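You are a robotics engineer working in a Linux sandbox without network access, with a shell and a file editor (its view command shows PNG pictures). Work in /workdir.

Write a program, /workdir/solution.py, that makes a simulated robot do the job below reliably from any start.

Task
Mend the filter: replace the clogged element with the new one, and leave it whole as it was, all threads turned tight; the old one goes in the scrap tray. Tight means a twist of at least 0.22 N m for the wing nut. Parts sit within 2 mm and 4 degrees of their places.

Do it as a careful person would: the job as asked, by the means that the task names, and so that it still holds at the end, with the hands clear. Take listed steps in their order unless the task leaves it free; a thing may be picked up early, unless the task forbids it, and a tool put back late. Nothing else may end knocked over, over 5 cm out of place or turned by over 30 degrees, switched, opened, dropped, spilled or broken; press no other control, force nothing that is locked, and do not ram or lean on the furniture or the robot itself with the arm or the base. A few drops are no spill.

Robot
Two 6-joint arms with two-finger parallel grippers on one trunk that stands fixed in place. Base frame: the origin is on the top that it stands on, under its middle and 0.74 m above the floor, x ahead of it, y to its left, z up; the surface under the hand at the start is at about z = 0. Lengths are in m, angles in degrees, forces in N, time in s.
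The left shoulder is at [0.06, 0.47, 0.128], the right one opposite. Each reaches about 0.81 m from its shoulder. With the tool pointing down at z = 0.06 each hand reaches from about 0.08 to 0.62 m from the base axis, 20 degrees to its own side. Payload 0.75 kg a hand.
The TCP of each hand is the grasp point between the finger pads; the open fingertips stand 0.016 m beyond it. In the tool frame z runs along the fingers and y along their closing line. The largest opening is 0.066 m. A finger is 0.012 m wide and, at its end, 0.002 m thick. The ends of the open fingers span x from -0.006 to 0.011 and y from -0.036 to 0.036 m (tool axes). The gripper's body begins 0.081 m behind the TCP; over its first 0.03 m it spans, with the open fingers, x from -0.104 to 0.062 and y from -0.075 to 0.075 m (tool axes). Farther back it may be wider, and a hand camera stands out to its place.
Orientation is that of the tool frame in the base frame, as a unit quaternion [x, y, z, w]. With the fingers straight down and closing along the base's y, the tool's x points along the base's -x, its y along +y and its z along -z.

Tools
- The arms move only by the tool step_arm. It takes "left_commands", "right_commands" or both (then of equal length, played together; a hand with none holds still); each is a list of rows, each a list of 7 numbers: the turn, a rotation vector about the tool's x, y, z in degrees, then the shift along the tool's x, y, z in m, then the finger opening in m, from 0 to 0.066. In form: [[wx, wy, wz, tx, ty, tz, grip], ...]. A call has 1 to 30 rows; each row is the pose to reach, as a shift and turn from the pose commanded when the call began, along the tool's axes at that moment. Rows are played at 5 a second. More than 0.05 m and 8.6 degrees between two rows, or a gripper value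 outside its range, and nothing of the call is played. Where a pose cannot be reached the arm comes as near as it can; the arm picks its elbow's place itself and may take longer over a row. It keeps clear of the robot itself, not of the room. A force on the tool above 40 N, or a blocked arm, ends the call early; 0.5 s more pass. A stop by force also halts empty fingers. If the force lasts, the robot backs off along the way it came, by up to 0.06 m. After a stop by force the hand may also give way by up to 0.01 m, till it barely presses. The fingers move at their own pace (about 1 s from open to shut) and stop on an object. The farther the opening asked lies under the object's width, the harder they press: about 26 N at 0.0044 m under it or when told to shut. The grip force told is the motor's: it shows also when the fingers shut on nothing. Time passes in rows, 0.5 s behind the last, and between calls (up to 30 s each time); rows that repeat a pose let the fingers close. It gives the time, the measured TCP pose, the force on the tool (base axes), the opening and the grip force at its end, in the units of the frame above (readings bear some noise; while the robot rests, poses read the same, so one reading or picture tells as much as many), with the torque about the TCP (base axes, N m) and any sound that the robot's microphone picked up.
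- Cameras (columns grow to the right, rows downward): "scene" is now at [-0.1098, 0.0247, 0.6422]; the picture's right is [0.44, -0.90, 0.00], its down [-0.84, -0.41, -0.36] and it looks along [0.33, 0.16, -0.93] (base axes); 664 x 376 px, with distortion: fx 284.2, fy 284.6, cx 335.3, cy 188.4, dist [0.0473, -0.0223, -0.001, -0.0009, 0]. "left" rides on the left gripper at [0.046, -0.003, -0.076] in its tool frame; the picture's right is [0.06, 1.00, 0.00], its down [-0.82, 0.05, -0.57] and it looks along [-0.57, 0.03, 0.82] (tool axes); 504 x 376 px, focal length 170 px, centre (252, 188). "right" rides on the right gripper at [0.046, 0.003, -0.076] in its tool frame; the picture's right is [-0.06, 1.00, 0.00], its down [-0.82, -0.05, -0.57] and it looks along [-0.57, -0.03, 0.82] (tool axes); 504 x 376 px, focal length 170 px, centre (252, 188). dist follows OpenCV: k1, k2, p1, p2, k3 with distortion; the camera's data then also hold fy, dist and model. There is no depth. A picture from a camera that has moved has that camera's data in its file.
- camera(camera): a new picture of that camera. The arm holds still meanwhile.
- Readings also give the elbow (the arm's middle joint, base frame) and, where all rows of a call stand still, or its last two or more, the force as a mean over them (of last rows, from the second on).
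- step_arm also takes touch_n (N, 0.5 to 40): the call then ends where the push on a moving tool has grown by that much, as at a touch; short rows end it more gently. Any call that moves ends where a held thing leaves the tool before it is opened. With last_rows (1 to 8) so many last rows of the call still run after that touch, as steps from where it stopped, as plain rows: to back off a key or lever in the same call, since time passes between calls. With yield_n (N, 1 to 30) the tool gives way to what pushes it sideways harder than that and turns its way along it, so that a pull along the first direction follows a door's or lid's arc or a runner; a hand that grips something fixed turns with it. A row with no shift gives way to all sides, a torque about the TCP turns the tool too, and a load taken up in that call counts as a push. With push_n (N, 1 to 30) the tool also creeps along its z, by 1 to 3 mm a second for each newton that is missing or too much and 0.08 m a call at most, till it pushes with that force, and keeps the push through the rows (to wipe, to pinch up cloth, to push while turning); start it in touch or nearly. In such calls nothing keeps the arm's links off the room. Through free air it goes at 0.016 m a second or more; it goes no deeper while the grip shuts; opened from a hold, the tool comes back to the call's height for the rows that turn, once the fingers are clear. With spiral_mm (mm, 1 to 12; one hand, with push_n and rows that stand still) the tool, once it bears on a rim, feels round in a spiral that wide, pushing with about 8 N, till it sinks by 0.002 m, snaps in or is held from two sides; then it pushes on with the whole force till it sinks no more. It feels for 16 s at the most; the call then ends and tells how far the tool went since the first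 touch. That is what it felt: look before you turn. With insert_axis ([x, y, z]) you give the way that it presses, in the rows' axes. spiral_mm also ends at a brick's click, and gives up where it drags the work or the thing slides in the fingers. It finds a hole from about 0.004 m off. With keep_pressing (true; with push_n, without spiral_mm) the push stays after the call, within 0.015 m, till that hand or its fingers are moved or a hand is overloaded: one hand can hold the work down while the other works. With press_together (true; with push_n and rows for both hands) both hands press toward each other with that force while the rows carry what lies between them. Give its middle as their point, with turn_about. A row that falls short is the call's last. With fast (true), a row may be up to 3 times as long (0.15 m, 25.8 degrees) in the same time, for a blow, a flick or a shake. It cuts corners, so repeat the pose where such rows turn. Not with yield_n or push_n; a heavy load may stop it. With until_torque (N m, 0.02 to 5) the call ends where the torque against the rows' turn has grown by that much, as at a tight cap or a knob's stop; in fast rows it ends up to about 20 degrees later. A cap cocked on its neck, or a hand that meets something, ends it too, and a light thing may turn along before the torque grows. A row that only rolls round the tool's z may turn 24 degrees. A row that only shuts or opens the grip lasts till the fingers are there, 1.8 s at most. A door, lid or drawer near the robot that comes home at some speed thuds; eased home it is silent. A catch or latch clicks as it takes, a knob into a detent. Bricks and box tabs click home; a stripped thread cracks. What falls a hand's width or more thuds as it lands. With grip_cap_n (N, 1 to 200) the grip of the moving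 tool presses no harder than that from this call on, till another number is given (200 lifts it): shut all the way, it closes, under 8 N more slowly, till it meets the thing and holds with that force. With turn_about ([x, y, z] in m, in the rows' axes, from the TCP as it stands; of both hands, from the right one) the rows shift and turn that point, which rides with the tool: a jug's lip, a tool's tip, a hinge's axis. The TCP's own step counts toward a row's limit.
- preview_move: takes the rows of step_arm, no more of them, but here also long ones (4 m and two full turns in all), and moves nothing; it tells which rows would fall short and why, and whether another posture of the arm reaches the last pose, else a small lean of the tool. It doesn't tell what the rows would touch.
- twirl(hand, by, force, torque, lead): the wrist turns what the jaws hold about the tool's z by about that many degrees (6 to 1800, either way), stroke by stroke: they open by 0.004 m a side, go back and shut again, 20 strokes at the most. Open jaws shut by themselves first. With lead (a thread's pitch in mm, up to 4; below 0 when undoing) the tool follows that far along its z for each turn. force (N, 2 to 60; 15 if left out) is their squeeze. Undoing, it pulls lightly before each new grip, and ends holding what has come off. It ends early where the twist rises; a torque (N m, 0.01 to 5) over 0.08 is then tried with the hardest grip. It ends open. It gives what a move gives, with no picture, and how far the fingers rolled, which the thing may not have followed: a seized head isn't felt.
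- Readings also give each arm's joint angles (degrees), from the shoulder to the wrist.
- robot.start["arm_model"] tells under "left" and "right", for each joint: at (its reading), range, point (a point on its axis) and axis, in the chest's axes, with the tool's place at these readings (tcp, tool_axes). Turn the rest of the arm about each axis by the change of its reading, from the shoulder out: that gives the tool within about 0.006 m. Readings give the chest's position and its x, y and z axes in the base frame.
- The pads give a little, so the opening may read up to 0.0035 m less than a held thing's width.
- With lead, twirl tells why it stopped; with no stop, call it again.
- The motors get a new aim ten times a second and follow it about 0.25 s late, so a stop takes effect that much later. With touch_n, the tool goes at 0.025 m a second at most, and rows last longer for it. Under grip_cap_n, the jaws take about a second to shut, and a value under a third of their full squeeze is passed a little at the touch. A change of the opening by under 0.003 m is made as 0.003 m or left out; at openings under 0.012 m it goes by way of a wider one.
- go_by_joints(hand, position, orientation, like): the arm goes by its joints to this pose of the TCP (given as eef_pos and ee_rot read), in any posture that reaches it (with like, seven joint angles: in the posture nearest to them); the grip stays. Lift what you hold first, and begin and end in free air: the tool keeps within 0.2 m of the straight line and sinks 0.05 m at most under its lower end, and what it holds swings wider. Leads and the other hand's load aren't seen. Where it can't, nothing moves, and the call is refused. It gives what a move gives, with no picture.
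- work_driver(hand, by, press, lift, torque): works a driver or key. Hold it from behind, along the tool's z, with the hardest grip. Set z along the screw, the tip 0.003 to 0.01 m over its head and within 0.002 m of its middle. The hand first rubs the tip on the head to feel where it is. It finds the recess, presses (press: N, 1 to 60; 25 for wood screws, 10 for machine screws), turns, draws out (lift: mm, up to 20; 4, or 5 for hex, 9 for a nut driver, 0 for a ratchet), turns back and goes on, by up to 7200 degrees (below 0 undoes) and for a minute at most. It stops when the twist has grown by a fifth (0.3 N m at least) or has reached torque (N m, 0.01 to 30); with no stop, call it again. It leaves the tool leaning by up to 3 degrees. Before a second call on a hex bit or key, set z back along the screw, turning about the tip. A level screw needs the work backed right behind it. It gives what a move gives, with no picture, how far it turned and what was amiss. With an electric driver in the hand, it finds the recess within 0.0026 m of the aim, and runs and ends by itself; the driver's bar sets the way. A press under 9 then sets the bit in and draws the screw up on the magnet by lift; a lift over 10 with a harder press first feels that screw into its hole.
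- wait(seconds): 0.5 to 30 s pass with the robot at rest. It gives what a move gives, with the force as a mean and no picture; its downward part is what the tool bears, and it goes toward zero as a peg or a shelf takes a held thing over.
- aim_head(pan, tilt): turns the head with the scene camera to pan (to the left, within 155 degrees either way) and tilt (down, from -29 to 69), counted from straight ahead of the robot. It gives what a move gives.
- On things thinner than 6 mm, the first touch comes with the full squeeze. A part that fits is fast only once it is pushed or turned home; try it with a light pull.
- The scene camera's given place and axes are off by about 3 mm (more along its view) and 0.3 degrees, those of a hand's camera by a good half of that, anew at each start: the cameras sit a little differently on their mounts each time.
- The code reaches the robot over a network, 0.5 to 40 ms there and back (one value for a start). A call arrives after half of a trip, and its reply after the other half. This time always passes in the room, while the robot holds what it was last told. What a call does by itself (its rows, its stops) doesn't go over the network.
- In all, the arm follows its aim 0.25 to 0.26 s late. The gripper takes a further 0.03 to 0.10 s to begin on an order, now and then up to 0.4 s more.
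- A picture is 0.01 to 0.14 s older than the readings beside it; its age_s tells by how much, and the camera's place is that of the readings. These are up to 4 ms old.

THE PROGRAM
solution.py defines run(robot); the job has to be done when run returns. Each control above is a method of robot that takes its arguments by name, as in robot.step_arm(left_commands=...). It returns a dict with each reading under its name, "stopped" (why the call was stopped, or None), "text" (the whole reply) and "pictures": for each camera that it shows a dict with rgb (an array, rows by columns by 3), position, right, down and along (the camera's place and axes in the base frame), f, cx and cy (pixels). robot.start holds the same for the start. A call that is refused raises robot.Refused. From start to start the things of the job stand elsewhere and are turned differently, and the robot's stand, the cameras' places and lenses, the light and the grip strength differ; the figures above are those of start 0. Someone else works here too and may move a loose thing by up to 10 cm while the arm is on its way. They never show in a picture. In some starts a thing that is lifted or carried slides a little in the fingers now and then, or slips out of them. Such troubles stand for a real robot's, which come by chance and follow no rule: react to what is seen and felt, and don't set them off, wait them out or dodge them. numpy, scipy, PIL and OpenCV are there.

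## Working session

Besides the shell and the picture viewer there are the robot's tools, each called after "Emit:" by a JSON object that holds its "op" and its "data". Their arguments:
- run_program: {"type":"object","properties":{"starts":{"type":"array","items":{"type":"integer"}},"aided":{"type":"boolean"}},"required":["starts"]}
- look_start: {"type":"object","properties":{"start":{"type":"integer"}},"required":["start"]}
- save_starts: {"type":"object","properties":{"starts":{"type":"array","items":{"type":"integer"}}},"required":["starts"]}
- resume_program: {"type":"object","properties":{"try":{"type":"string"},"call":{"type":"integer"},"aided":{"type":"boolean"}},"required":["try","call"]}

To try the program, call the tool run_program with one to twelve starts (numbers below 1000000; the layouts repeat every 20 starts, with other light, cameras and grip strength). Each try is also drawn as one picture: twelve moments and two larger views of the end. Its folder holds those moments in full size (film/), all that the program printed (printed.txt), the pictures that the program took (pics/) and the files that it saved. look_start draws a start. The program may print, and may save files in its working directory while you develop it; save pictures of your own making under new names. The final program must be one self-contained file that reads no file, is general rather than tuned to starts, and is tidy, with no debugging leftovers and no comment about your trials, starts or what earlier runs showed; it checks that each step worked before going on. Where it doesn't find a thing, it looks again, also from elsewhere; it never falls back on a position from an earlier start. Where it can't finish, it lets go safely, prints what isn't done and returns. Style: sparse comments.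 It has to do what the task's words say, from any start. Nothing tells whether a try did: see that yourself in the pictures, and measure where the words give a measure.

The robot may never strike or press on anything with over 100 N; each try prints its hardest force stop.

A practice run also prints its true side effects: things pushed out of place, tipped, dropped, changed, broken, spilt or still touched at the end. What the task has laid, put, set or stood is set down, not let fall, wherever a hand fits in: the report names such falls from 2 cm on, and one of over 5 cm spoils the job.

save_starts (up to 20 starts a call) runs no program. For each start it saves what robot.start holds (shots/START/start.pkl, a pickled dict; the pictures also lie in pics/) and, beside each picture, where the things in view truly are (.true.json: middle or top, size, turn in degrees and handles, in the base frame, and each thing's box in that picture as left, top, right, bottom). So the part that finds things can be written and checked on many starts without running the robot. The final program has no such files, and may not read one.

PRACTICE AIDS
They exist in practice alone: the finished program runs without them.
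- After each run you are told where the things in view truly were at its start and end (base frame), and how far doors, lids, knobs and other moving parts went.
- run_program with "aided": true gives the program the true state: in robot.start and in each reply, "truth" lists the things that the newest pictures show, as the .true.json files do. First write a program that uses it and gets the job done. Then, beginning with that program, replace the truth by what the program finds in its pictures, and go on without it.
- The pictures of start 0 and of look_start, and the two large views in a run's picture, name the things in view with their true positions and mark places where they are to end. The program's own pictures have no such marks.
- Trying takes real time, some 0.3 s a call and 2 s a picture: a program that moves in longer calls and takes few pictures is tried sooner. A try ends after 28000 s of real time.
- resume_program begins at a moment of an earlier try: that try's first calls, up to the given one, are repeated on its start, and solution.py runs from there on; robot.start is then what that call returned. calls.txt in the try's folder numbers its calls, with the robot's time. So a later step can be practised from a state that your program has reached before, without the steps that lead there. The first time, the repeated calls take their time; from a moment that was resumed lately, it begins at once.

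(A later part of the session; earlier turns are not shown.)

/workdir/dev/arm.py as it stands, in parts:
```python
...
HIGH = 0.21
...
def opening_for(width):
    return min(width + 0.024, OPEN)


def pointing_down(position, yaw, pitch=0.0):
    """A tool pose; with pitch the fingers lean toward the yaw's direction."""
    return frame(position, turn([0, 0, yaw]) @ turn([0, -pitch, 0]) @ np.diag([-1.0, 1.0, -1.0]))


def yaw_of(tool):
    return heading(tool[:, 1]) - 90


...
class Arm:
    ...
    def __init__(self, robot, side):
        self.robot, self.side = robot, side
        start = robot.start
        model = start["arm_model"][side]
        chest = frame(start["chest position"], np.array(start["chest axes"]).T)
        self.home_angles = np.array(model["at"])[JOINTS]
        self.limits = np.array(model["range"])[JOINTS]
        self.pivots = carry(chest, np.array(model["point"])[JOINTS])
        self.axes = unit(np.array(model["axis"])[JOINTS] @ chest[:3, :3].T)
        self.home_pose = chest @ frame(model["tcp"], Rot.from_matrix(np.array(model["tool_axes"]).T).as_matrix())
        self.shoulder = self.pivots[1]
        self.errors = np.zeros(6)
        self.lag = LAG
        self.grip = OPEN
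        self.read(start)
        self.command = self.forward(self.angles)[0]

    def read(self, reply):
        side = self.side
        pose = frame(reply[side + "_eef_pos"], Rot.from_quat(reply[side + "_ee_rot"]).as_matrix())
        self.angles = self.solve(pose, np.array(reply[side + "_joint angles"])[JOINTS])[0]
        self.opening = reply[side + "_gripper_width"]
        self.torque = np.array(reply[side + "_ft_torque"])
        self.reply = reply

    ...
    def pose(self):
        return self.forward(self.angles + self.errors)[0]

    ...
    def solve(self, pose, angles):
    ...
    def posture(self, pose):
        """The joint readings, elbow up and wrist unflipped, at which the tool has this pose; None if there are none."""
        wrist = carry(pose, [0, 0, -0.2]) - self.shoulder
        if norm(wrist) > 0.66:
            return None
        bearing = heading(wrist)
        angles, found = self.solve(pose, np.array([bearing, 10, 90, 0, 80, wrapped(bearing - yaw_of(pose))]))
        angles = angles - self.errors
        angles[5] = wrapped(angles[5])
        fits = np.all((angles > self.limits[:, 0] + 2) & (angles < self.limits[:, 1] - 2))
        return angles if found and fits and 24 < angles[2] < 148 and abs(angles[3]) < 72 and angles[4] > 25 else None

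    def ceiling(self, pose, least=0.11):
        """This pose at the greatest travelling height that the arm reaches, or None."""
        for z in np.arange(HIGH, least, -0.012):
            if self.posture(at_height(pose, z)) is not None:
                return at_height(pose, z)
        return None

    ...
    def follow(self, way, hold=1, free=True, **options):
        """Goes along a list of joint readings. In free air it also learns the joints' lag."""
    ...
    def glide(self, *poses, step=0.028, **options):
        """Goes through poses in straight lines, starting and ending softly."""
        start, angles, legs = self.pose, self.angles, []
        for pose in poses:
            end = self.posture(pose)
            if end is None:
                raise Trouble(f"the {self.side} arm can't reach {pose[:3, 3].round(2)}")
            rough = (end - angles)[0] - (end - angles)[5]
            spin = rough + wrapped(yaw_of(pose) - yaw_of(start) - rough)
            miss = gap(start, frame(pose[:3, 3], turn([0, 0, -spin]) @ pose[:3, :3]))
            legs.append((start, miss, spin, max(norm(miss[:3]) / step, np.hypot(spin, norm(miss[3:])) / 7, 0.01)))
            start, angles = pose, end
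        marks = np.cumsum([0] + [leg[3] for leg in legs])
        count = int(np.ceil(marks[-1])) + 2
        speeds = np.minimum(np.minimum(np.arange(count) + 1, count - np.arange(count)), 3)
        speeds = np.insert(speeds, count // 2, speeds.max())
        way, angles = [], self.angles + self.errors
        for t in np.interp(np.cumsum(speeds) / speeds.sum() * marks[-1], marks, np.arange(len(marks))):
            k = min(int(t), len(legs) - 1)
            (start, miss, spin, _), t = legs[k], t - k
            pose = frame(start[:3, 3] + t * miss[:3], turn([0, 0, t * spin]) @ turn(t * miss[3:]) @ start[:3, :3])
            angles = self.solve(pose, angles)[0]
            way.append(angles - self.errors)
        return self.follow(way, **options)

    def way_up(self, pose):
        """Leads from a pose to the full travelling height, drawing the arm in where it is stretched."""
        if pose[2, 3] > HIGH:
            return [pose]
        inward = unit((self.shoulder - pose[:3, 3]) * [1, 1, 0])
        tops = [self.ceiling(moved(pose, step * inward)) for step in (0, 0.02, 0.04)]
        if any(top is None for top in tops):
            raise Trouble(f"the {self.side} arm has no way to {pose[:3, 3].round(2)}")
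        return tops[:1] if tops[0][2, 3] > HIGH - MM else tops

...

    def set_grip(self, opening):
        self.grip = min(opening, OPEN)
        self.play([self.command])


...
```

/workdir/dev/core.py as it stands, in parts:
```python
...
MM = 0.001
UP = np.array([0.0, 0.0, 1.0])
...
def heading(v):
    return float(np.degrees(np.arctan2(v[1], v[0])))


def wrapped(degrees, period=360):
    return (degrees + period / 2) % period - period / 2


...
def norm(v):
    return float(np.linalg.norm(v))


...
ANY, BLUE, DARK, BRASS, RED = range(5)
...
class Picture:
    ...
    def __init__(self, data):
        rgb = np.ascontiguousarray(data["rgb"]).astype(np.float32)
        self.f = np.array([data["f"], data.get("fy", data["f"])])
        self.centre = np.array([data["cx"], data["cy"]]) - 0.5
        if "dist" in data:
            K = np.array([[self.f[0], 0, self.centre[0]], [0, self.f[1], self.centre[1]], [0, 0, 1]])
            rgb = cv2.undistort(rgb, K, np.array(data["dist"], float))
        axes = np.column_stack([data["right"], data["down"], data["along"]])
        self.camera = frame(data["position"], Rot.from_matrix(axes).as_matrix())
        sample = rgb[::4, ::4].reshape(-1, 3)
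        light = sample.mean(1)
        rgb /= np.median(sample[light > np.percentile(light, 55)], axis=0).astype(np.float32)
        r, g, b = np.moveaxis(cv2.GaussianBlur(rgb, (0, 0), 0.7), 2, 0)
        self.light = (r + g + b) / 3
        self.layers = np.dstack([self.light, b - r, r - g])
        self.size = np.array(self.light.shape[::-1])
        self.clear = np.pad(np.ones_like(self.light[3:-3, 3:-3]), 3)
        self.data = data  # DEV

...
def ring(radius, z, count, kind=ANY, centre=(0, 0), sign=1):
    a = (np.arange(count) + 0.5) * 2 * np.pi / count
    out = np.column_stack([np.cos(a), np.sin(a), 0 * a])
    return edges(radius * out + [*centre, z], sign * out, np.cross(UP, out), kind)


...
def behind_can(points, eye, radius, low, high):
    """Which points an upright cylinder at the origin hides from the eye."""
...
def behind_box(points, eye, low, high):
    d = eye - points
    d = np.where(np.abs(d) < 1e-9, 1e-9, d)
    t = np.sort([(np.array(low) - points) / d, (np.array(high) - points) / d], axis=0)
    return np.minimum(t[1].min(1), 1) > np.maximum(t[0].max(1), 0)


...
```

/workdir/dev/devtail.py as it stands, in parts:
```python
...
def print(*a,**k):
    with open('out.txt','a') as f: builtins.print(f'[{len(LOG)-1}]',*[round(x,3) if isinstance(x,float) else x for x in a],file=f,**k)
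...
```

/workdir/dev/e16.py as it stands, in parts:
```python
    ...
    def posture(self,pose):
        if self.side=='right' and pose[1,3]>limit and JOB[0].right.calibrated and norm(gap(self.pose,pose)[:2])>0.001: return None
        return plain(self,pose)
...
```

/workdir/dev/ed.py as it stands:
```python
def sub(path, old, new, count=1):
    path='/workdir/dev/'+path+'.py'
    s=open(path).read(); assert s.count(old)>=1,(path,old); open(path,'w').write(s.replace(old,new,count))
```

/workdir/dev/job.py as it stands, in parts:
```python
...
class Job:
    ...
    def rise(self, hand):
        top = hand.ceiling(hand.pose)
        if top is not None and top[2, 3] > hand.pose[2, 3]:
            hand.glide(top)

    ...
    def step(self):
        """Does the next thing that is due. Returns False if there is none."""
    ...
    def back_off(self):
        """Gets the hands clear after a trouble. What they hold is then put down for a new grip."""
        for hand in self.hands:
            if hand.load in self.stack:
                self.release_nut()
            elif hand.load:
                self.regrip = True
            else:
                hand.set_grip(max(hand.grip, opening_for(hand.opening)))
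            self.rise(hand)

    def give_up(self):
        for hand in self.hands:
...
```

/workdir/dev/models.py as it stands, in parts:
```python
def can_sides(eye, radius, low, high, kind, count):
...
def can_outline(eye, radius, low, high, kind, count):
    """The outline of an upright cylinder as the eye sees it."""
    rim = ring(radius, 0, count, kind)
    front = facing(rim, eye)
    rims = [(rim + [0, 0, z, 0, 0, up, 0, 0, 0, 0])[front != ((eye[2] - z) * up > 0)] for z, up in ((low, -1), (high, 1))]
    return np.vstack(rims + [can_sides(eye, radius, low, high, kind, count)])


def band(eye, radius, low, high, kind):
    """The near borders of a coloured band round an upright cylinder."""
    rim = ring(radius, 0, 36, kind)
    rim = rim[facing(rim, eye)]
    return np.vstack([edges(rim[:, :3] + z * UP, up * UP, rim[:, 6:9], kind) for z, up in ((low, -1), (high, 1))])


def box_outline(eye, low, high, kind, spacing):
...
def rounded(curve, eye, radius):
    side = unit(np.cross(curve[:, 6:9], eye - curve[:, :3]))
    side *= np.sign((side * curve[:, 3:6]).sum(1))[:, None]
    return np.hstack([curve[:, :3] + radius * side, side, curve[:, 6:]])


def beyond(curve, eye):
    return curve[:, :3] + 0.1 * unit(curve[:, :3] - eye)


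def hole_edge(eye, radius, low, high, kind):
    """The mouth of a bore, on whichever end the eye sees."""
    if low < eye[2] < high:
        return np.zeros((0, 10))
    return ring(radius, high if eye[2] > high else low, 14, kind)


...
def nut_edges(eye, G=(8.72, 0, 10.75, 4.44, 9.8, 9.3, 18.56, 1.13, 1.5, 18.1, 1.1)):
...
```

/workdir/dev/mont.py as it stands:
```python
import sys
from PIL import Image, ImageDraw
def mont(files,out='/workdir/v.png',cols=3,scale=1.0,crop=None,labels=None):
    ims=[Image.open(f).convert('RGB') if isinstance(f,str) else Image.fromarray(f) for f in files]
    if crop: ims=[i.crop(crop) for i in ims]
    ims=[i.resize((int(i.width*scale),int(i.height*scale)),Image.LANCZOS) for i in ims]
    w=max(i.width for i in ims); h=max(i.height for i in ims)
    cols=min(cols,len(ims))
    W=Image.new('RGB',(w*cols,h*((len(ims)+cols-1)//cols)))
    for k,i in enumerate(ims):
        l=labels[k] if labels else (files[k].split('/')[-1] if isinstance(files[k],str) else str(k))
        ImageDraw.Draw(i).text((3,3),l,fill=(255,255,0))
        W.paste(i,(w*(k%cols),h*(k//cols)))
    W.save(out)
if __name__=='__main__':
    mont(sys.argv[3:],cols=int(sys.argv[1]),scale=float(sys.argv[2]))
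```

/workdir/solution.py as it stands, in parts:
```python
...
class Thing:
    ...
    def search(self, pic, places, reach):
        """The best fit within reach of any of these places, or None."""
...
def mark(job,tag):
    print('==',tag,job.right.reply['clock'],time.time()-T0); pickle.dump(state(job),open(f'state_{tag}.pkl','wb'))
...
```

```bash
cd /workdir && ./py - <<'EOF'
import pickle,numpy as np
np.set_printoptions(precision=2,suppress=True,linewidth=200)
for s,cs in ((13,range(157,163)),(214,range(311,315))):
    L=pickle.load(open(f'runs/028_start{s}/log.pkl','rb'))
    for c in cs:
        n,o=L[c]
        if 'left_eef_pos' in o: print(s,c,n,o['left_eef_pos'],o['left_joint angles'],o['stopped'],len(o['args'].get('left_commands',[])),'|',o['text'][:330].replace('\n',' ') if c in (160,161,312,313) else '')
print(L[0][1]['arm_model']['left']['range'],L[0][1]['arm_model']['right']['range'])
EOF
```

```text
13 157 step_arm [0.2322, 0.0063, 0.0492] [70.6, 33.6, 0.0, 75.1, -2.6, 72.8, -21.3] None 1 | 
13 158 step_arm [0.2321, 0.0072, 0.2072] [70.7, 30.3, 0.0, 50.2, -2.7, 101.0, -21.6] None 10 | 
13 160 step_arm [0.2606, 0.236, 0.2596] [51.1, -10.4, 0.0, 95.6, -2.6, 93.5, -174.7] None 30 | clock: 267.5 left_eef_pos: [0.2606, 0.236, 0.2596] left_ee_rot: [0.922, -0.387, 0.021, -0.014] left_ft_force: [3.7, -5.5, 3.1] left_ft_torque: [-0.01, -0.08, 0.09] left_gripper_width: 0.0636 left_finger_force: 0.0 left_joint angles: [51.1, -10.4, 0.0, 95.6, -2.6, 93.5, -174.7] left_elbow: [0.063, 0.4671, 0.4341] left hand out of
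13 161 go_by_joints [0.2598, 0.2369, 0.2602] [51.1, -10.4, 0.0, 95.5, -2.6, 93.8, -174.9] None 0 | clock: 268.3 left_eef_pos: [0.2598, 0.2369, 0.2602] left_ee_rot: [0.921, -0.389, 0.019, -0.015] left_ft_force: [-0.9, 2.8, -4.4] left_ft_torque: [-0.05, 0.0, -0.06] left_gripper_width: 0.0636 left_finger_force: 0.1 left_joint angles: [51.1, -10.4, 0.0, 95.5, -2.6, 93.8, -174.9] left_elbow: [0.063, 0.4671, 0.4341] right_eef_pos: 
13 162 step_arm [0.2598, 0.2366, 0.2604] [51.1, -10.4, 0.0, 95.5, -2.5, 93.8, -174.9] None 0 | 
214 311 step_arm [0.4321, 0.1121, 0.2088] [45.0, 36.9, 0.0, 38.3, -3.0, 105.3, -44.4] None 10 | 
214 312 step_arm [0.3651, 0.2738, 0.2512] [34.4, 1.1, 0.0, 84.4, -2.9, 95.0, -174.9] None 30 | clock: 528.7 left_eef_pos: [0.3651, 0.2738, 0.2512] left_ee_rot: [0.968, -0.25, 0.005, -0.025] left_ft_force: [4.7, -4.1, 2.9] left_ft_torque: [-0.1, -0.06, 0.1] left_gripper_width: 0.0637 left_finger_force: 0.1 left_joint angles: [34.4, 1.1, 0.0, 84.4, -2.9, 95.0, -174.9] left_elbow: [0.114, 0.4331, 0.427] left hand out of reac
214 313 go_by_joints [0.3652, 0.2738, 0.2513] [34.4, 1.1, 0.0, 84.4, -2.9, 95.0, -174.9] None 0 | clock: 529.5 left_eef_pos: [0.3652, 0.2738, 0.2513] left_ee_rot: [0.968, -0.25, 0.005, -0.025] left_ft_force: [0.3, -0.1, -1.8] left_ft_torque: [0.05, 0.09, 0.01] left_gripper_width: 0.0637 left_finger_force: 0.1 left_joint angles: [34.4, 1.1, 0.0, 84.4, -2.9, 95.0, -174.9] left_elbow: [0.114, 0.4331, 0.427] right_eef_pos: [0.27
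214 314 step_arm [0.3653, 0.2738, 0.2514] [34.4, 1.0, 0.0, 84.4, -2.9, 95.0, -175.0] None 0 | 
[[-175.0, 175.0], [-104.0, 70.0], [0.0, 0.0], [2.0, 178.0], [-175.0, 175.0], [-105.0, 126.0], [-175.0, 175.0]] [[-175.0, 175.0], [-104.0, 70.0], [0.0, 0.0], [2.0, 178.0], [-175.0, 175.0], [-105.0, 126.0], [-175.0, 175.0]]
```

```bash
cd /workdir && ./py - <<'EOF'
from ed import sub
sub('arm','''        self.shoulder = self.pivots[1]
''','''        self.shoulder = self.pivots[1]
        self.sense = np.sign(self.axes[0, 2])
''')
sub('arm','''        bearing = heading(wrist)
        angles, found = self.solve(pose, np.array([bearing, 10, 90, 0, 80, wrapped(bearing - yaw_of(pose))]))
''','''        bearing, yaw = self.sense * heading(wrist), self.sense * yaw_of(pose)
        angles, found = self.solve(pose, np.array([bearing, 10, 90, 0, 80, wrapped(bearing - yaw)]))
''')
sub('arm','rough = (end - angles)[0] - (end - angles)[5]','rough = self.sense * ((end - angles)[0] - (end - angles)[5])')
sub('arm','''        if pose[2, 3] > HIGH:
            return [pose]
''','''        if pose[2, 3] > HIGH:
            return []
''')
sub('arm','''    def set_grip(self, opening):''','''    def leave_limits(self):
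        inside = np.clip(self.angles, *(self.limits + [5, -5]).T)
        if norm(inside - self.angles):
            self.follow([inside], free=False)

    def set_grip(self, opening):''')
sub('job','''                hand.set_grip(max(hand.grip, opening_for(hand.opening)))
            self.rise(hand)
''','''                hand.set_grip(max(hand.grip, opening_for(hand.opening)))
            hand.leave_limits()
            self.rise(hand)
''')
EOF
./py - <<'EOF'
from vis import *
class R: start=pickle.load(open('/workdir/shots/0/start.pkl','rb'))
j=Job(R)
for h in j.hands:
    print(h.side,h.sense,h.axes.round(2).tolist())
    for yaw in (0,-90,90,170):
        p=pointing_down([.25,0,.1],yaw,20); print(yaw,h.posture(p))
EOF
./mk e16
```

```text
right 1.0 [[0.0, 0.0, 1.0], [0.0, 1.0, 0.0], [0.0, 1.0, 0.0], [0.97, -0.0, 0.23], [0.0, 1.0, -0.0], [-0.02, -0.0, -1.0]]
0 [ 75.48  28.43  76.21 -20.42  71.32  81.34]
-90 [ 70.56  51.28  35.21  -7.06 112.26 158.91]
90 [ 64.69  20.66  88.82  10.54  52.83 -30.44]
170 [  60.7    37.13   61.23   18.79   88.57 -110.98]
left -1.0 [[0.0, 0.0, -1.0], [0.86, 0.5, 0.0], [0.86, 0.5, 0.0], [-0.47, 0.81, -0.35], [0.86, 0.5, -0.0], [0.01, -0.02, 1.0]]
0 [ 75.48  28.43  76.21 -20.41  71.31  81.34]
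-90 [ 64.69  20.68  88.8   10.55  52.82 -30.43]
90 [ 70.57  51.28  35.18  -7.05 112.28 158.92]
170 [  61.92   42.61   51.36   15.75   98.33 -127.52]
```

Emit:
{"op": "run_program", "data": {"starts": [13,214,200], "aided": true}}

```text
start 13: the program ran to its end; ended at 573 s after 326 calls; force stops 0; side effects: none; picture: runs/029_start13/film.png
truly, at the start (base frame, m): new element middle [0.235, 0.067, 0.028], turned 117.0 degrees; filter cover middle [0.31, -0.07, 0.067], turned -90.0 degrees; wing nut middle [0.31, -0.07, 0.116], turned -90.0 degrees; scrap tray top [0.249, 0.207, 0.004], turned -104.0 degrees; scrap tray middle [0.249, 0.207, 0.015], turned -104.0 degrees; gauging probe middle [0.22, 0.42, 0.066], turned -90.0 degrees; filter leaflet middle [0.517, -0.103, 0.133], turned -81.0 degrees; probe slide middle [0.359, 0.482, 0.079], slid to 0.0 (shut 0.0, open 0.042); swing arm middle [0.373, 0.497, 0.08], turned to 80.0 degrees (shut 0.0, open 80.0)
truly, at the end (base frame, m): filter cover middle [0.311, -0.07, 0.067], turned -90.0 degrees; wing nut middle [0.31, -0.07, 0.116], turned 115.0 degrees; clogged element middle [0.255, 0.205, 0.032], turned 164.0 degrees; scrap tray top [0.249, 0.207, 0.004], turned -104.0 degrees; probe slide middle [0.359, 0.482, 0.079], slid to 0.0 (shut 0.0, open 0.042); gauging probe middle [0.22, 0.42, 0.066], turned -90.0 degrees; swing arm middle [0.373, 0.497, 0.08], turned to 80.0 degrees (shut 0.0, open 80.0); probe leaflet middle [0.569, 0.59, 0.133], turned -90.0 degrees; scrap tray middle [0.249, 0.207, 0.015], turned -104.0 degrees; copper test workpiece middle [0.31, 0.78, 0.008], turned -90.0 degrees
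truly, parts that move: probe slide slides from 0 (shut) to 42 (open) mm: 0 at the start, 0 to 0 on the way, 0 at the end; swing arm turns from 0 (shut) to 80 (open) degrees: 80 at the start, 80 to 80 on the way, 80 at the end

start 214: the program ran to its end; ended at 541 s after 324 calls; force stops 0; side effects: none; picture: runs/029_start214/film.png
truly, at the start (base frame, m): new element middle [0.178, -0.023, 0.028], turned 67.0 degrees; filter cover middle [0.31, -0.12, 0.067], turned -90.0 degrees; wing nut middle [0.31, -0.12, 0.116], turned -90.0 degrees; scrap tray top [0.43, 0.111, 0.004], turned -106.0 degrees; scrap tray middle [0.43, 0.111, 0.015], turned -106.0 degrees; filter leaflet middle [0.554, -0.216, 0.133], turned -94.0 degrees; gauging probe middle [0.22, 0.37, 0.066], turned -90.0 degrees; probe slide middle [0.359, 0.432, 0.079], slid to 0.0 (shut 0.0, open 0.042); swing arm middle [0.373, 0.447, 0.08], turned to 80.0 degrees (shut 0.0, open 80.0)
truly, at the end (base frame, m): filter cover middle [0.31, -0.119, 0.067], turned -91.0 degrees; wing nut middle [0.31, -0.12, 0.116], turned -86.0 degrees; clogged element middle [0.432, 0.11, 0.032], turned -63.0 degrees; scrap tray top [0.43, 0.111, 0.004], turned -106.0 degrees; probe slide middle [0.359, 0.432, 0.079], slid to 0.0 (shut 0.0, open 0.042); swing arm middle [0.373, 0.447, 0.08], turned to 80.0 degrees (shut 0.0, open 80.0); gauging probe middle [0.22, 0.37, 0.066], turned -90.0 degrees; probe leaflet middle [0.569, 0.54, 0.133], turned -90.0 degrees; copper test workpiece middle [0.31, 0.73, 0.008], turned -90.0 degrees; filter leaflet middle [0.554, -0.216, 0.133], turned -94.0 degrees
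truly, parts that move: probe slide slides from 0 (shut) to 42 (open) mm: 0 at the start, 0 to 0 on the way, 0 at the end; swing arm turns from 0 (shut) to 80 (open) degrees: 80 at the start, 80 to 80 on the way, 80 at the end

start 200: the program ran to its end; ended at 547 s after 320 calls; force stops 0; side effects: none; picture: runs/029_start200/film.png
truly, at the start (base frame, m): new element middle [0.288, 0.066, 0.028], turned -68.0 degrees; filter cover middle [0.31, -0.07, 0.067], turned -90.0 degrees; wing nut middle [0.31, -0.07, 0.116], turned -90.0 degrees; scrap tray top [0.217, 0.201, 0.004], turned -66.0 degrees; scrap tray middle [0.217, 0.201, 0.015], turned -66.0 degrees; gauging probe middle [0.22, 0.42, 0.066], turned -90.0 degrees; filter leaflet middle [0.512, -0.035, 0.133], turned -96.0 degrees; probe slide middle [0.359, 0.482, 0.079], slid to 0.0 (shut 0.0, open 0.042); swing arm middle [0.373, 0.497, 0.08], turned to 80.0 degrees (shut 0.0, open 80.0)
truly, at the end (base frame, m): filter cover middle [0.31, -0.071, 0.067], turned -84.0 degrees; wing nut middle [0.31, -0.07, 0.116], turned -68.0 degrees; clogged element middle [0.227, 0.196, 0.032], turned -118.0 degrees; scrap tray top [0.217, 0.2, 0.004], turned -66.0 degrees; gauging probe middle [0.22, 0.42, 0.066], turned -90.0 degrees; probe slide middle [0.359, 0.482, 0.079], slid to 0.0 (shut 0.0, open 0.042); swing arm middle [0.373, 0.497, 0.08], turned to 80.0 degrees (shut 0.0, open 80.0); probe leaflet middle [0.569, 0.59, 0.133], turned -90.0 degrees; scrap tray middle [0.217, 0.2, 0.015], turned -66.0 degrees; copper test workpiece middle [0.31, 0.78, 0.008], turned -90.0 degrees
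truly, parts that move: probe slide slides from 0 (shut) to 42 (open) mm: 0 at the start, 0 to 0 on the way, 0 at the end; swing arm turns from 0 (shut) to 80 (open) degrees: 80 at the start, 80 to 80 on the way, 80 at the end
```

```bash
cd /workdir && for r in 029_start13 029_start214 029_start200 028_start209 027_start209 026_start200 026_start205; do echo "## $r"; W=140 ./o $r "Trouble|mended|Not done"; W=140 ./o $r "stroke|proof" | tail -7; done
```

```text
## 029_start13
[326] The filter is mended and the clogged element is in the scrap tray.
[277] stroke 180 True 106.481 [-1.8, -2.1, 3.0] [ 0.11 -0.06 0.13] 481.5
[283] stroke 180 True 105.693 [-0.1, 0.0, 4.5] [0. 0.01 0.13] 494.2
[291] stroke 180 True 105.715 [-2.0, -3.5, 8.1] [-0.38 0.13 0.17] 510.9
[301] stroke 180 True 105.457 [-2.1, -3.3, -1.6] [ 0.09 -0.01 0.11] 528.9
[302] proof 143.338 [0.06 0.12 0.33] 0.14
[303] proof 145.68 [0.16 0.02 0.42] 0.14
[304] proof 147.87 [0.23 0.16 0.59] 0.14
## 029_start214
[324] The filter is mended and the clogged element is in the scrap tray.
[287] proof -21.913 [ 0. -0.09 0.33] 0.125
[288] proof -19.689 [-0.22 -0.06 0.37] 0.125
[289] proof -17.803 [-0.19 -0.12 0.38] 0.125
[290] proof -15.877 [-0.29 0. 0.35] 0.125
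[291] proof -13.969 [-0.31 0. 0.35] 0.125
[292] proof -12.307 [-0.19 -0.13 0.34] 0.125
[293] proof -10.503 [-0.34 0. 0.47] 0.125
## 029_start200
[320] The filter is mended and the clogged element is in the scrap tray.
[268] stroke 180 True 106.327 [-0.4, -1.9, 6.2] [-0.07 -0.05 0.12] 449.1
[275] stroke 180 True 106.257 [1.1, 1.0, 5.6] [-0.14 -0.03 0.15] 462.8
[282] stroke 180 True 105.882 [2.2, 3.6, 9.9] [-0.24 0.19 0.14] 475.7
[288] stroke 180 True 105.176 [1.2, 3.6, 9.0] [-0.17 0.26 0.13] 488.9
[296] stroke 180 True 104.334 [3.5, 6.3, 4.5] [-0.14 0.29 -0.01] 503.4
[297] proof 155.731 [-0.12 0.25 0.38] 0.12
[298] proof 158.022 [0.01 0.19 0.51] 0.12
## 028_start209
[327] Trouble: the left arm was held up on its way.
[329] Trouble: the left arm can't reach [0.35 0.2 0.24].
[331] Trouble: the left arm can't reach [0.35 0.2 0.24].
[333] Trouble: the left arm can't reach [0.35 0.2 0.24].
[335] Trouble: the left arm can't reach [0.35 0.2 0.24].
[337] Trouble: the left arm can't reach [0.35 0.2 0.24].
[339] Trouble: the left arm can't reach [0.35 0.2 0.24].
[341] Trouble: the left arm can't reach [0.35 0.2 0.24].
[343] Trouble: the left arm can't reach [0.35 0.2 0.24].
[345] Trouble: the left arm can't reach [0.35 0.2 0.24].
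[347] Trouble: the left arm can't reach [0.35 0.2 0.24].
[349] Trouble: the left arm can't reach [0.35 0.2 0.24].
[351] Trouble: the left arm can't reach [0.35 0.2 0.24].
[351] Trouble: the left arm can't reach [0.35 0.2 0.24].
[351] Not done: .
[299] proof 127.97 [-0.05 -0.01 0.15] 0.12
[300] proof 130.072 [ 0.19 -0.04 0.28] 0.12
[301] proof 132.387 [0.24 0.01 0.33] 0.12
[302] proof 134.537 [0.22 0. 0.35] 0.12
[303] proof 136.601 [ 0.2 -0.05 0.39] 0.12
[304] proof 138.525 [ 0.17 -0.01 0.4 ] 0.12
[305] proof 140.667 [ 0.23 -0.14 0.47] 0.12
## 027_start209
[232] The filter is mended and the clogged element is in the scrap tray.
[197] stroke 180 False 107.782 [-3.5, -2.8, 6.2] [-0.02 -0.17 0.12] 966.4
[203] stroke 180 True 107.191 [4.7, 3.1, 9.4] [-0.13 0.21 0.09] 979.4
[209] stroke 180 True 105.916 [-0.8, -3.0, 3.6] [ 0.03 -0.19 0.17] 991.1
[216] stroke 180 True 105.841 [2.3, 2.9, 6.6] [-0.02 0.16 0.12] 1004.5
[224] stroke 180 True 105.135 [-2.9, -2.3, -1.8] [ 0.14 -0.13 0. ] 1018.9
[225] proof 140.267 [0.09 0.11 0.35] 0.12
[226] proof 142.094 [0.14 0.07 0.51] 0.12
## 026_start200
[139] Trouble: the new element slipped out of the fingers.
[318] The filter is mended and the clogged element is in the scrap tray.
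[293] stroke 180 True 106.537 [0.7, 1.6, 7.7] [-0.04 -0.04 0.12] 493.6
[300] stroke 180 True 105.355 [-0.5, -0.4, -0.4] [ 0.16 -0.11 0.13] 507.3
[308] stroke 180 True 105.756 [2.6, 5.8, 2.2] [-0.14 0.25 0.04] 522.9
[309] proof 140.706 [-0.05 0.24 0.36] 0.12
[310] proof 142.85 [-0.12 0.34 0.38] 0.12
[311] proof 144.956 [-0.04 0.3 0.45] 0.12
[312] proof 146.91 [-0.08 0.37 0.53] 0.12
## 026_start205
[117] Trouble: the fingers missed the collar.
[148] Trouble: the clogged element slipped out of the fingers.
[163] Trouble: the new element slipped out of the fingers.
[341] The filter is mended and the clogged element is in the scrap tray.
[297] stroke 180 True 105.784 [-2.3, -5.4, 8.2] [-0.08 0.05 0.14] 479.4
[304] stroke 180 True 105.812 [4.1, 1.9, 10.4] [-0.26 0.21 0.19] 494.4
[312] stroke 180 True 104.171 [-1.7, -1.6, 0.1] [ 0.06 -0.02 0. ] 509.4
[313] proof 144.873 [-0.03 0.21 0.24] 0.15
[314] proof 147.216 [0.09 0.05 0.36] 0.15
[315] proof 149.278 [-0.01 0.1 0.48] 0.15
[316] proof 151.238 [ 0.18 -0.01 0.49] 0.15
```

```bash
cd /workdir && cp dev/job.py dev/job_v4.py && cp dev/arm.py dev/arm_v4.py && cp dev/models.py dev/models_v4.py && ./py - <<'EOF'
from ed import sub
sub('models','''def nut_edges(eye, G=(8.72, 0, 10.75, 4.44, 9.8, 9.3, 18.56, 1.13, 1.5, 18.1, 1.1)):
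    r, z0, z1, hole, zh, x0, x1, y, w0, w1, rr = np.array(G) * MM
    wings = [(np.array([x0, -y, w0]), np.array([x1, y, w1])), (np.array([-x1, -y, w0]), np.array([-x0, y, w1]))]
    hub = np.vstack([can_outline(eye, r, z0, z1, BRASS, 28), hole_edge(eye, hole, z0, zh, DARK)])
    pieces = []
    for low, high in wings:
        hub = hub[~behind_box(np.where(hub[:, 9:] == BRASS, beyond(hub, eye), hub[:, :3]), eye, low - 1.6 * rr, high + 1.6 * rr)]
        wing = rounded(box_outline(eye, low, high, BRASS, 1.7 * MM), eye, rr)
        pieces.append(wing[~behind_can(beyond(wing, eye), eye, r + 0.6 * MM, z0, z1)])
    return np.vstack([hub, *pieces])


def collar_edges(eye, G=(16.6, 0, 10.1, 6.54, 9.6)):
    r, z0, z1, hole, zh = np.array(G) * MM
    return np.vstack([can_outline(eye, r, z0, z1, BRASS, 44), hole_edge(eye, hole, z0, zh, ANY)])


def element_edges(eye, kind, G=(20.55, 0, 1.5, 55.3, 56, 6.7, 55.8, 20.1, 20.5)):
    r, z0, z1, z2, z3, hole, zh, pleats, rb = np.array(G) * MM
    curve = np.vstack([can_outline(eye, rb, z0, z1, ANY, 40), can_outline(eye, r, z2, z3, ANY, 40), can_sides(eye, pleats, z1, z2, kind, 40)])
    hidden = [behind_can(curve[:, :3], eye, radius - 0.5 * MM, low, high) for radius, low, high in ((rb, z0, z1), (pleats, z1, z2), (r, z2, z3))]
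    caps = [band(eye, pleats, 4.3 * MM, 51.7 * MM, kind)] if abs(eye[2] - z3 / 2) < 0.8 * norm(eye[:2]) else []
    return np.vstack([curve[~np.any(hidden, axis=0)], hole_edge(eye, hole, z0, zh, DARK), *caps])


def cover_edges(eye, G=(26.65, 0.9, 75.3, 1.0, 5.67, 77.6)):
    r, z0, z1, rr, hole, top = np.array(G) * MM
    outline = rounded(can_outline(eye, r, z0, z1, ANY, 56), eye, rr)
    if eye[2] > top:
        return np.vstack([outline, ring(hole, top, 14, DARK)])
    seam = 0.004 * norm(eye - top * UP)
    mouth = [ring(24.5 * MM, 0, 28, DARK)] if eye[2] < -0.15 * norm(eye) else []
    return np.vstack([outline, band(eye, r + rr, 73 * MM - seam, 73 * MM + seam, DARK), *mouth])
''','''def nut_edges(eye):
    radius, height, rounding = 8.72 * MM, 10.75 * MM, 1.1 * MM
    hub = np.vstack([can_outline(eye, radius, 0, height, BRASS, 28), hole_edge(eye, 4.44 * MM, 9.8 * MM, DARK)])
    wings = []
    for left, right in ((9.3, 18.56), (-18.56, -9.3)):
        low, high = np.array([[left, -1.13, 1.5], [right, 1.13, 18.1]]) * MM
        points = np.where(hub[:, 9:] == BRASS, beyond(hub, eye), hub[:, :3])
        hub = hub[~behind_box(points, eye, low - 1.6 * rounding, high + 1.6 * rounding)]
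        wing = rounded(box_outline(eye, low, high, BRASS, 1.7 * MM), eye, rounding)
        wings.append(wing[~behind_can(beyond(wing, eye), eye, radius + 0.6 * MM, 0, height)])
    return np.vstack([hub, *wings])


def collar_edges(eye):
    return np.vstack([can_outline(eye, 16.6 * MM, 0, 10.1 * MM, BRASS, 44), hole_edge(eye, 6.54 * MM, 9.6 * MM, ANY)])


def element_edges(eye, kind):
    foot, pleats, head = cans = np.array([[20.5, 0, 1.5], [20.1, 1.5, 55.3], [20.55, 55.3, 56]]) * MM
    curve = np.vstack([can_outline(eye, *foot, ANY, 40), can_outline(eye, *head, ANY, 40), can_sides(eye, *pleats, kind, 40)])
    hidden = [behind_can(curve[:, :3], eye, radius - 0.5 * MM, low, high) for radius, low, high in cans]
    caps = [band(eye, pleats[0], 4.3 * MM, 51.7 * MM, kind)] if abs(eye[2] - 28 * MM) < 0.8 * norm(eye[:2]) else []
    return np.vstack([curve[~np.any(hidden, axis=0)], hole_edge(eye, 6.7 * MM, 55.8 * MM, DARK), *caps])


def cover_edges(eye):
    radius, top = 27.65 * MM, 77.6 * MM
    outline = rounded(can_outline(eye, radius - MM, 0.9 * MM, 75.3 * MM, ANY, 56), eye, MM)
    if eye[2] > top:
        return np.vstack([outline, ring(5.67 * MM, top, 14, DARK)])
    seam = 0.004 * norm(eye - top * UP)
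    mouth = [ring(24.5 * MM, 0, 28, DARK)] if eye[2] < -0.15 * norm(eye) else []
    return np.vstack([outline, band(eye, radius, 73 * MM - seam, 73 * MM + seam, DARK), *mouth])
''')
sub('models','''def hole_edge(eye, radius, low, high, kind):
    """The mouth of a bore, on whichever end the eye sees."""
    if low < eye[2] < high:
        return np.zeros((0, 10))
    return ring(radius, high if eye[2] > high else low, 14, kind)
''','''def hole_edge(eye, radius, length, kind):
    """The mouth of a bore, on whichever end the eye sees."""
    if 0 < eye[2] < length:
        return np.zeros((0, 10))
    return ring(radius, length if eye[2] > length else 0, 14, kind)
''')
sub('job','''            self.loose.remove(part)
            hand.glide(hand.ceiling(hand.pose))
''','''            self.loose.remove(part)
            self.rise(hand)
''')
sub('job','''step=0.012, free=False)
        hand.glide(hand.ceiling(hand.pose))
''','''step=0.012, free=False)
        self.rise(hand)
''')
sub('job','''        return tasks + ["the wing nut isn't tight"] * (not self.tight) + ["the clogged element isn't in the scrap tray"] * (not self.scrapped)
''','''        tasks += ["the wing nut isn't tight"] * (not self.tight) + ["the clogged element isn't in the scrap tray"] * (not self.scrapped)
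        return tasks or ["the hands may not be clear"]
''')
sub('job','''    troubles, troubled = 0, False
    for _ in range(80):
        try:
            if troubled:
                job.back_off()
            troubled = False
            if not job.step():
                print("The filter is mended and the clogged element is in the scrap tray.")
                return
            mark(job, f"{_:02d}")  # DEV
        except (Trouble, robot.Refused) as trouble:
            print(f"Trouble: {trouble}.")
            troubles, troubled = troubles + 1, True
            mark(job, f"{_:02d}t")  # DEV
            if troubles > 12:
                break
''','''    troubles = in_a_row = 0
    for _ in range(150):
        try:
            if in_a_row:
                job.back_off()
            if not job.step():
                print("The filter is mended and the clogged element is in the scrap tray.")
                return
            in_a_row = 0
            mark(job, f"{_:02d}")  # DEV
        except (Trouble, robot.Refused) as trouble:
            print(f"Trouble: {trouble}.")
            troubles, in_a_row = troubles + 1, in_a_row + 1
            mark(job, f"{_:02d}t")  # DEV
            if troubles > 24 or in_a_row > 6:
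                break
''')
EOF
cat > mkfinal <<'EOF'
#!/bin/bash
cd /workdir; cat dev/core.py dev/models.py dev/arm.py dev/job.py | grep -v "# DEV" > solution.py; python3 -m py_compile solution.py; cp solution.py final_last.py
EOF
chmod +x mkfinal; ./mkfinal; wc solution.py
./py - <<'EOF'
# same models as before, unused names, long lines
import re,ast,numpy as np
old={}; new={}
for ns,m in ((old,'models_v4'),(new,'models')):
    exec(open('dev/core.py').read(),ns); exec(open(f'dev/{m}.py').read(),ns)
rng=np.random.default_rng(0); worst=0
for i in range(300):
    eye=rng.normal(size=3)*.1
    for n,a in (('nut_edges',()),('collar_edges',()),('element_edges',(2,)),('cover_edges',())):
        A,B=old[n](eye,*a),new[n](eye,*a); assert A.shape==B.shape,n; worst=max(worst,np.abs(A-B).max())
print('model diff',worst)
src=open('solution.py').read(); t=ast.parse(src)
names=set()
for n in ast.walk(t):
    if isinstance(n,(ast.FunctionDef,ast.ClassDef)): names.add(n.name)
    if isinstance(n,ast.Name) and isinstance(n.ctx,ast.Store): names.add(n.id)
    if isinstance(n,ast.Attribute) and isinstance(n.ctx,ast.Store): names.add(n.attr)
print('once:',[n for n in names if len(re.findall(r'\b'+n+r'\b',src))<2])
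print(sorted([len(l) for l in src.splitlines()])[-25:])
EOF
python3 -m pyflakes solution.py 2>&1 | head
```

```text
 1583  9458 76731 solution.py
python3.13: No module named pyflakesTraceback (most recent call last):
  File "<stdin>", line 10, in <module>
    return umr_maximum(a, axis, None, out, keepdims, initial, where)
ValueError: zero-size array to reduction operation maximum which has no identity
```

```bash
cd /workdir && ./py - <<'EOF'
import re,ast,numpy as np
old={}; new={}
for ns,m in ((old,'models_v4'),(new,'models')):
    exec(open('dev/core.py').read(),ns); exec(open(f'dev/{m}.py').read(),ns)
rng=np.random.default_rng(0); worst=0
for i in range(300):
    eye=rng.normal(size=3)*.1
    for n,a in (('nut_edges',()),('collar_edges',()),('element_edges',(2,)),('cover_edges',())):
        A,B=old[n](eye,*a),new[n](eye,*a); assert A.shape==B.shape,n
        if not len(A): print('empty',n,eye)
        worst=max(worst,np.abs(A-B).max(initial=0))
print('model diff',worst)
src=open('solution.py').read(); t=ast.parse(src)
names=set()
for n in ast.walk(t):
    if isinstance(n,(ast.FunctionDef,ast.ClassDef)): names.add(n.name)
    if isinstance(n,ast.Name) and isinstance(n.ctx,ast.Store): names.add(n.id)
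    if isinstance(n,ast.Attribute) and isinstance(n.ctx,ast.Store): names.add(n.attr)
print('once:',[n for n in names if len(re.findall(r'\b'+n+r'\b',src))<2])
print(sorted([len(l) for l in src.splitlines()])[-25:])
print([l for l in src.splitlines() if re.search(r'\bK\b|print|mark\(|open\(',l)])
EOF
```

```text
empty cover_edges [ 0.01257302 -0.01321049  0.06404227]
empty element_edges [ 0.01092797 -0.00757015  0.02021144]
empty cover_edges [ 0.01092797 -0.00757015  0.02021144]
model diff 2.3869795029440866e-15
once: ['size']
[131, 131, 132, 133, 134, 134, 135, 136, 136, 136, 137, 137, 138, 139, 141, 141, 142, 142, 142, 143, 143, 144, 150, 152, 155]
['            K = np.array([[self.f[0], 0, self.centre[0]], [0, self.f[1], self.centre[1]], [0, 0, 1]])', '            rgb = cv2.undistort(rgb, K, np.array(data["dist"], float))', '                print("The filter is mended and the clogged element is in the scrap tray.")', '            print(f"Trouble: {trouble}.")', '        print(f"Trouble: {trouble}.")', '    print(f"Not done: {\'; \'.join(job.undone())}.")']
```

```bash
cd /workdir && ./py - <<'EOF'
from ed import sub
sub('core','''        self.size = np.array(self.light.shape[::-1])
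''','')
EOF
grep -n "\.size" dev/core.py dev/models.py dev/arm.py dev/job.py; ./mk e11
```

```text
(no output)
```

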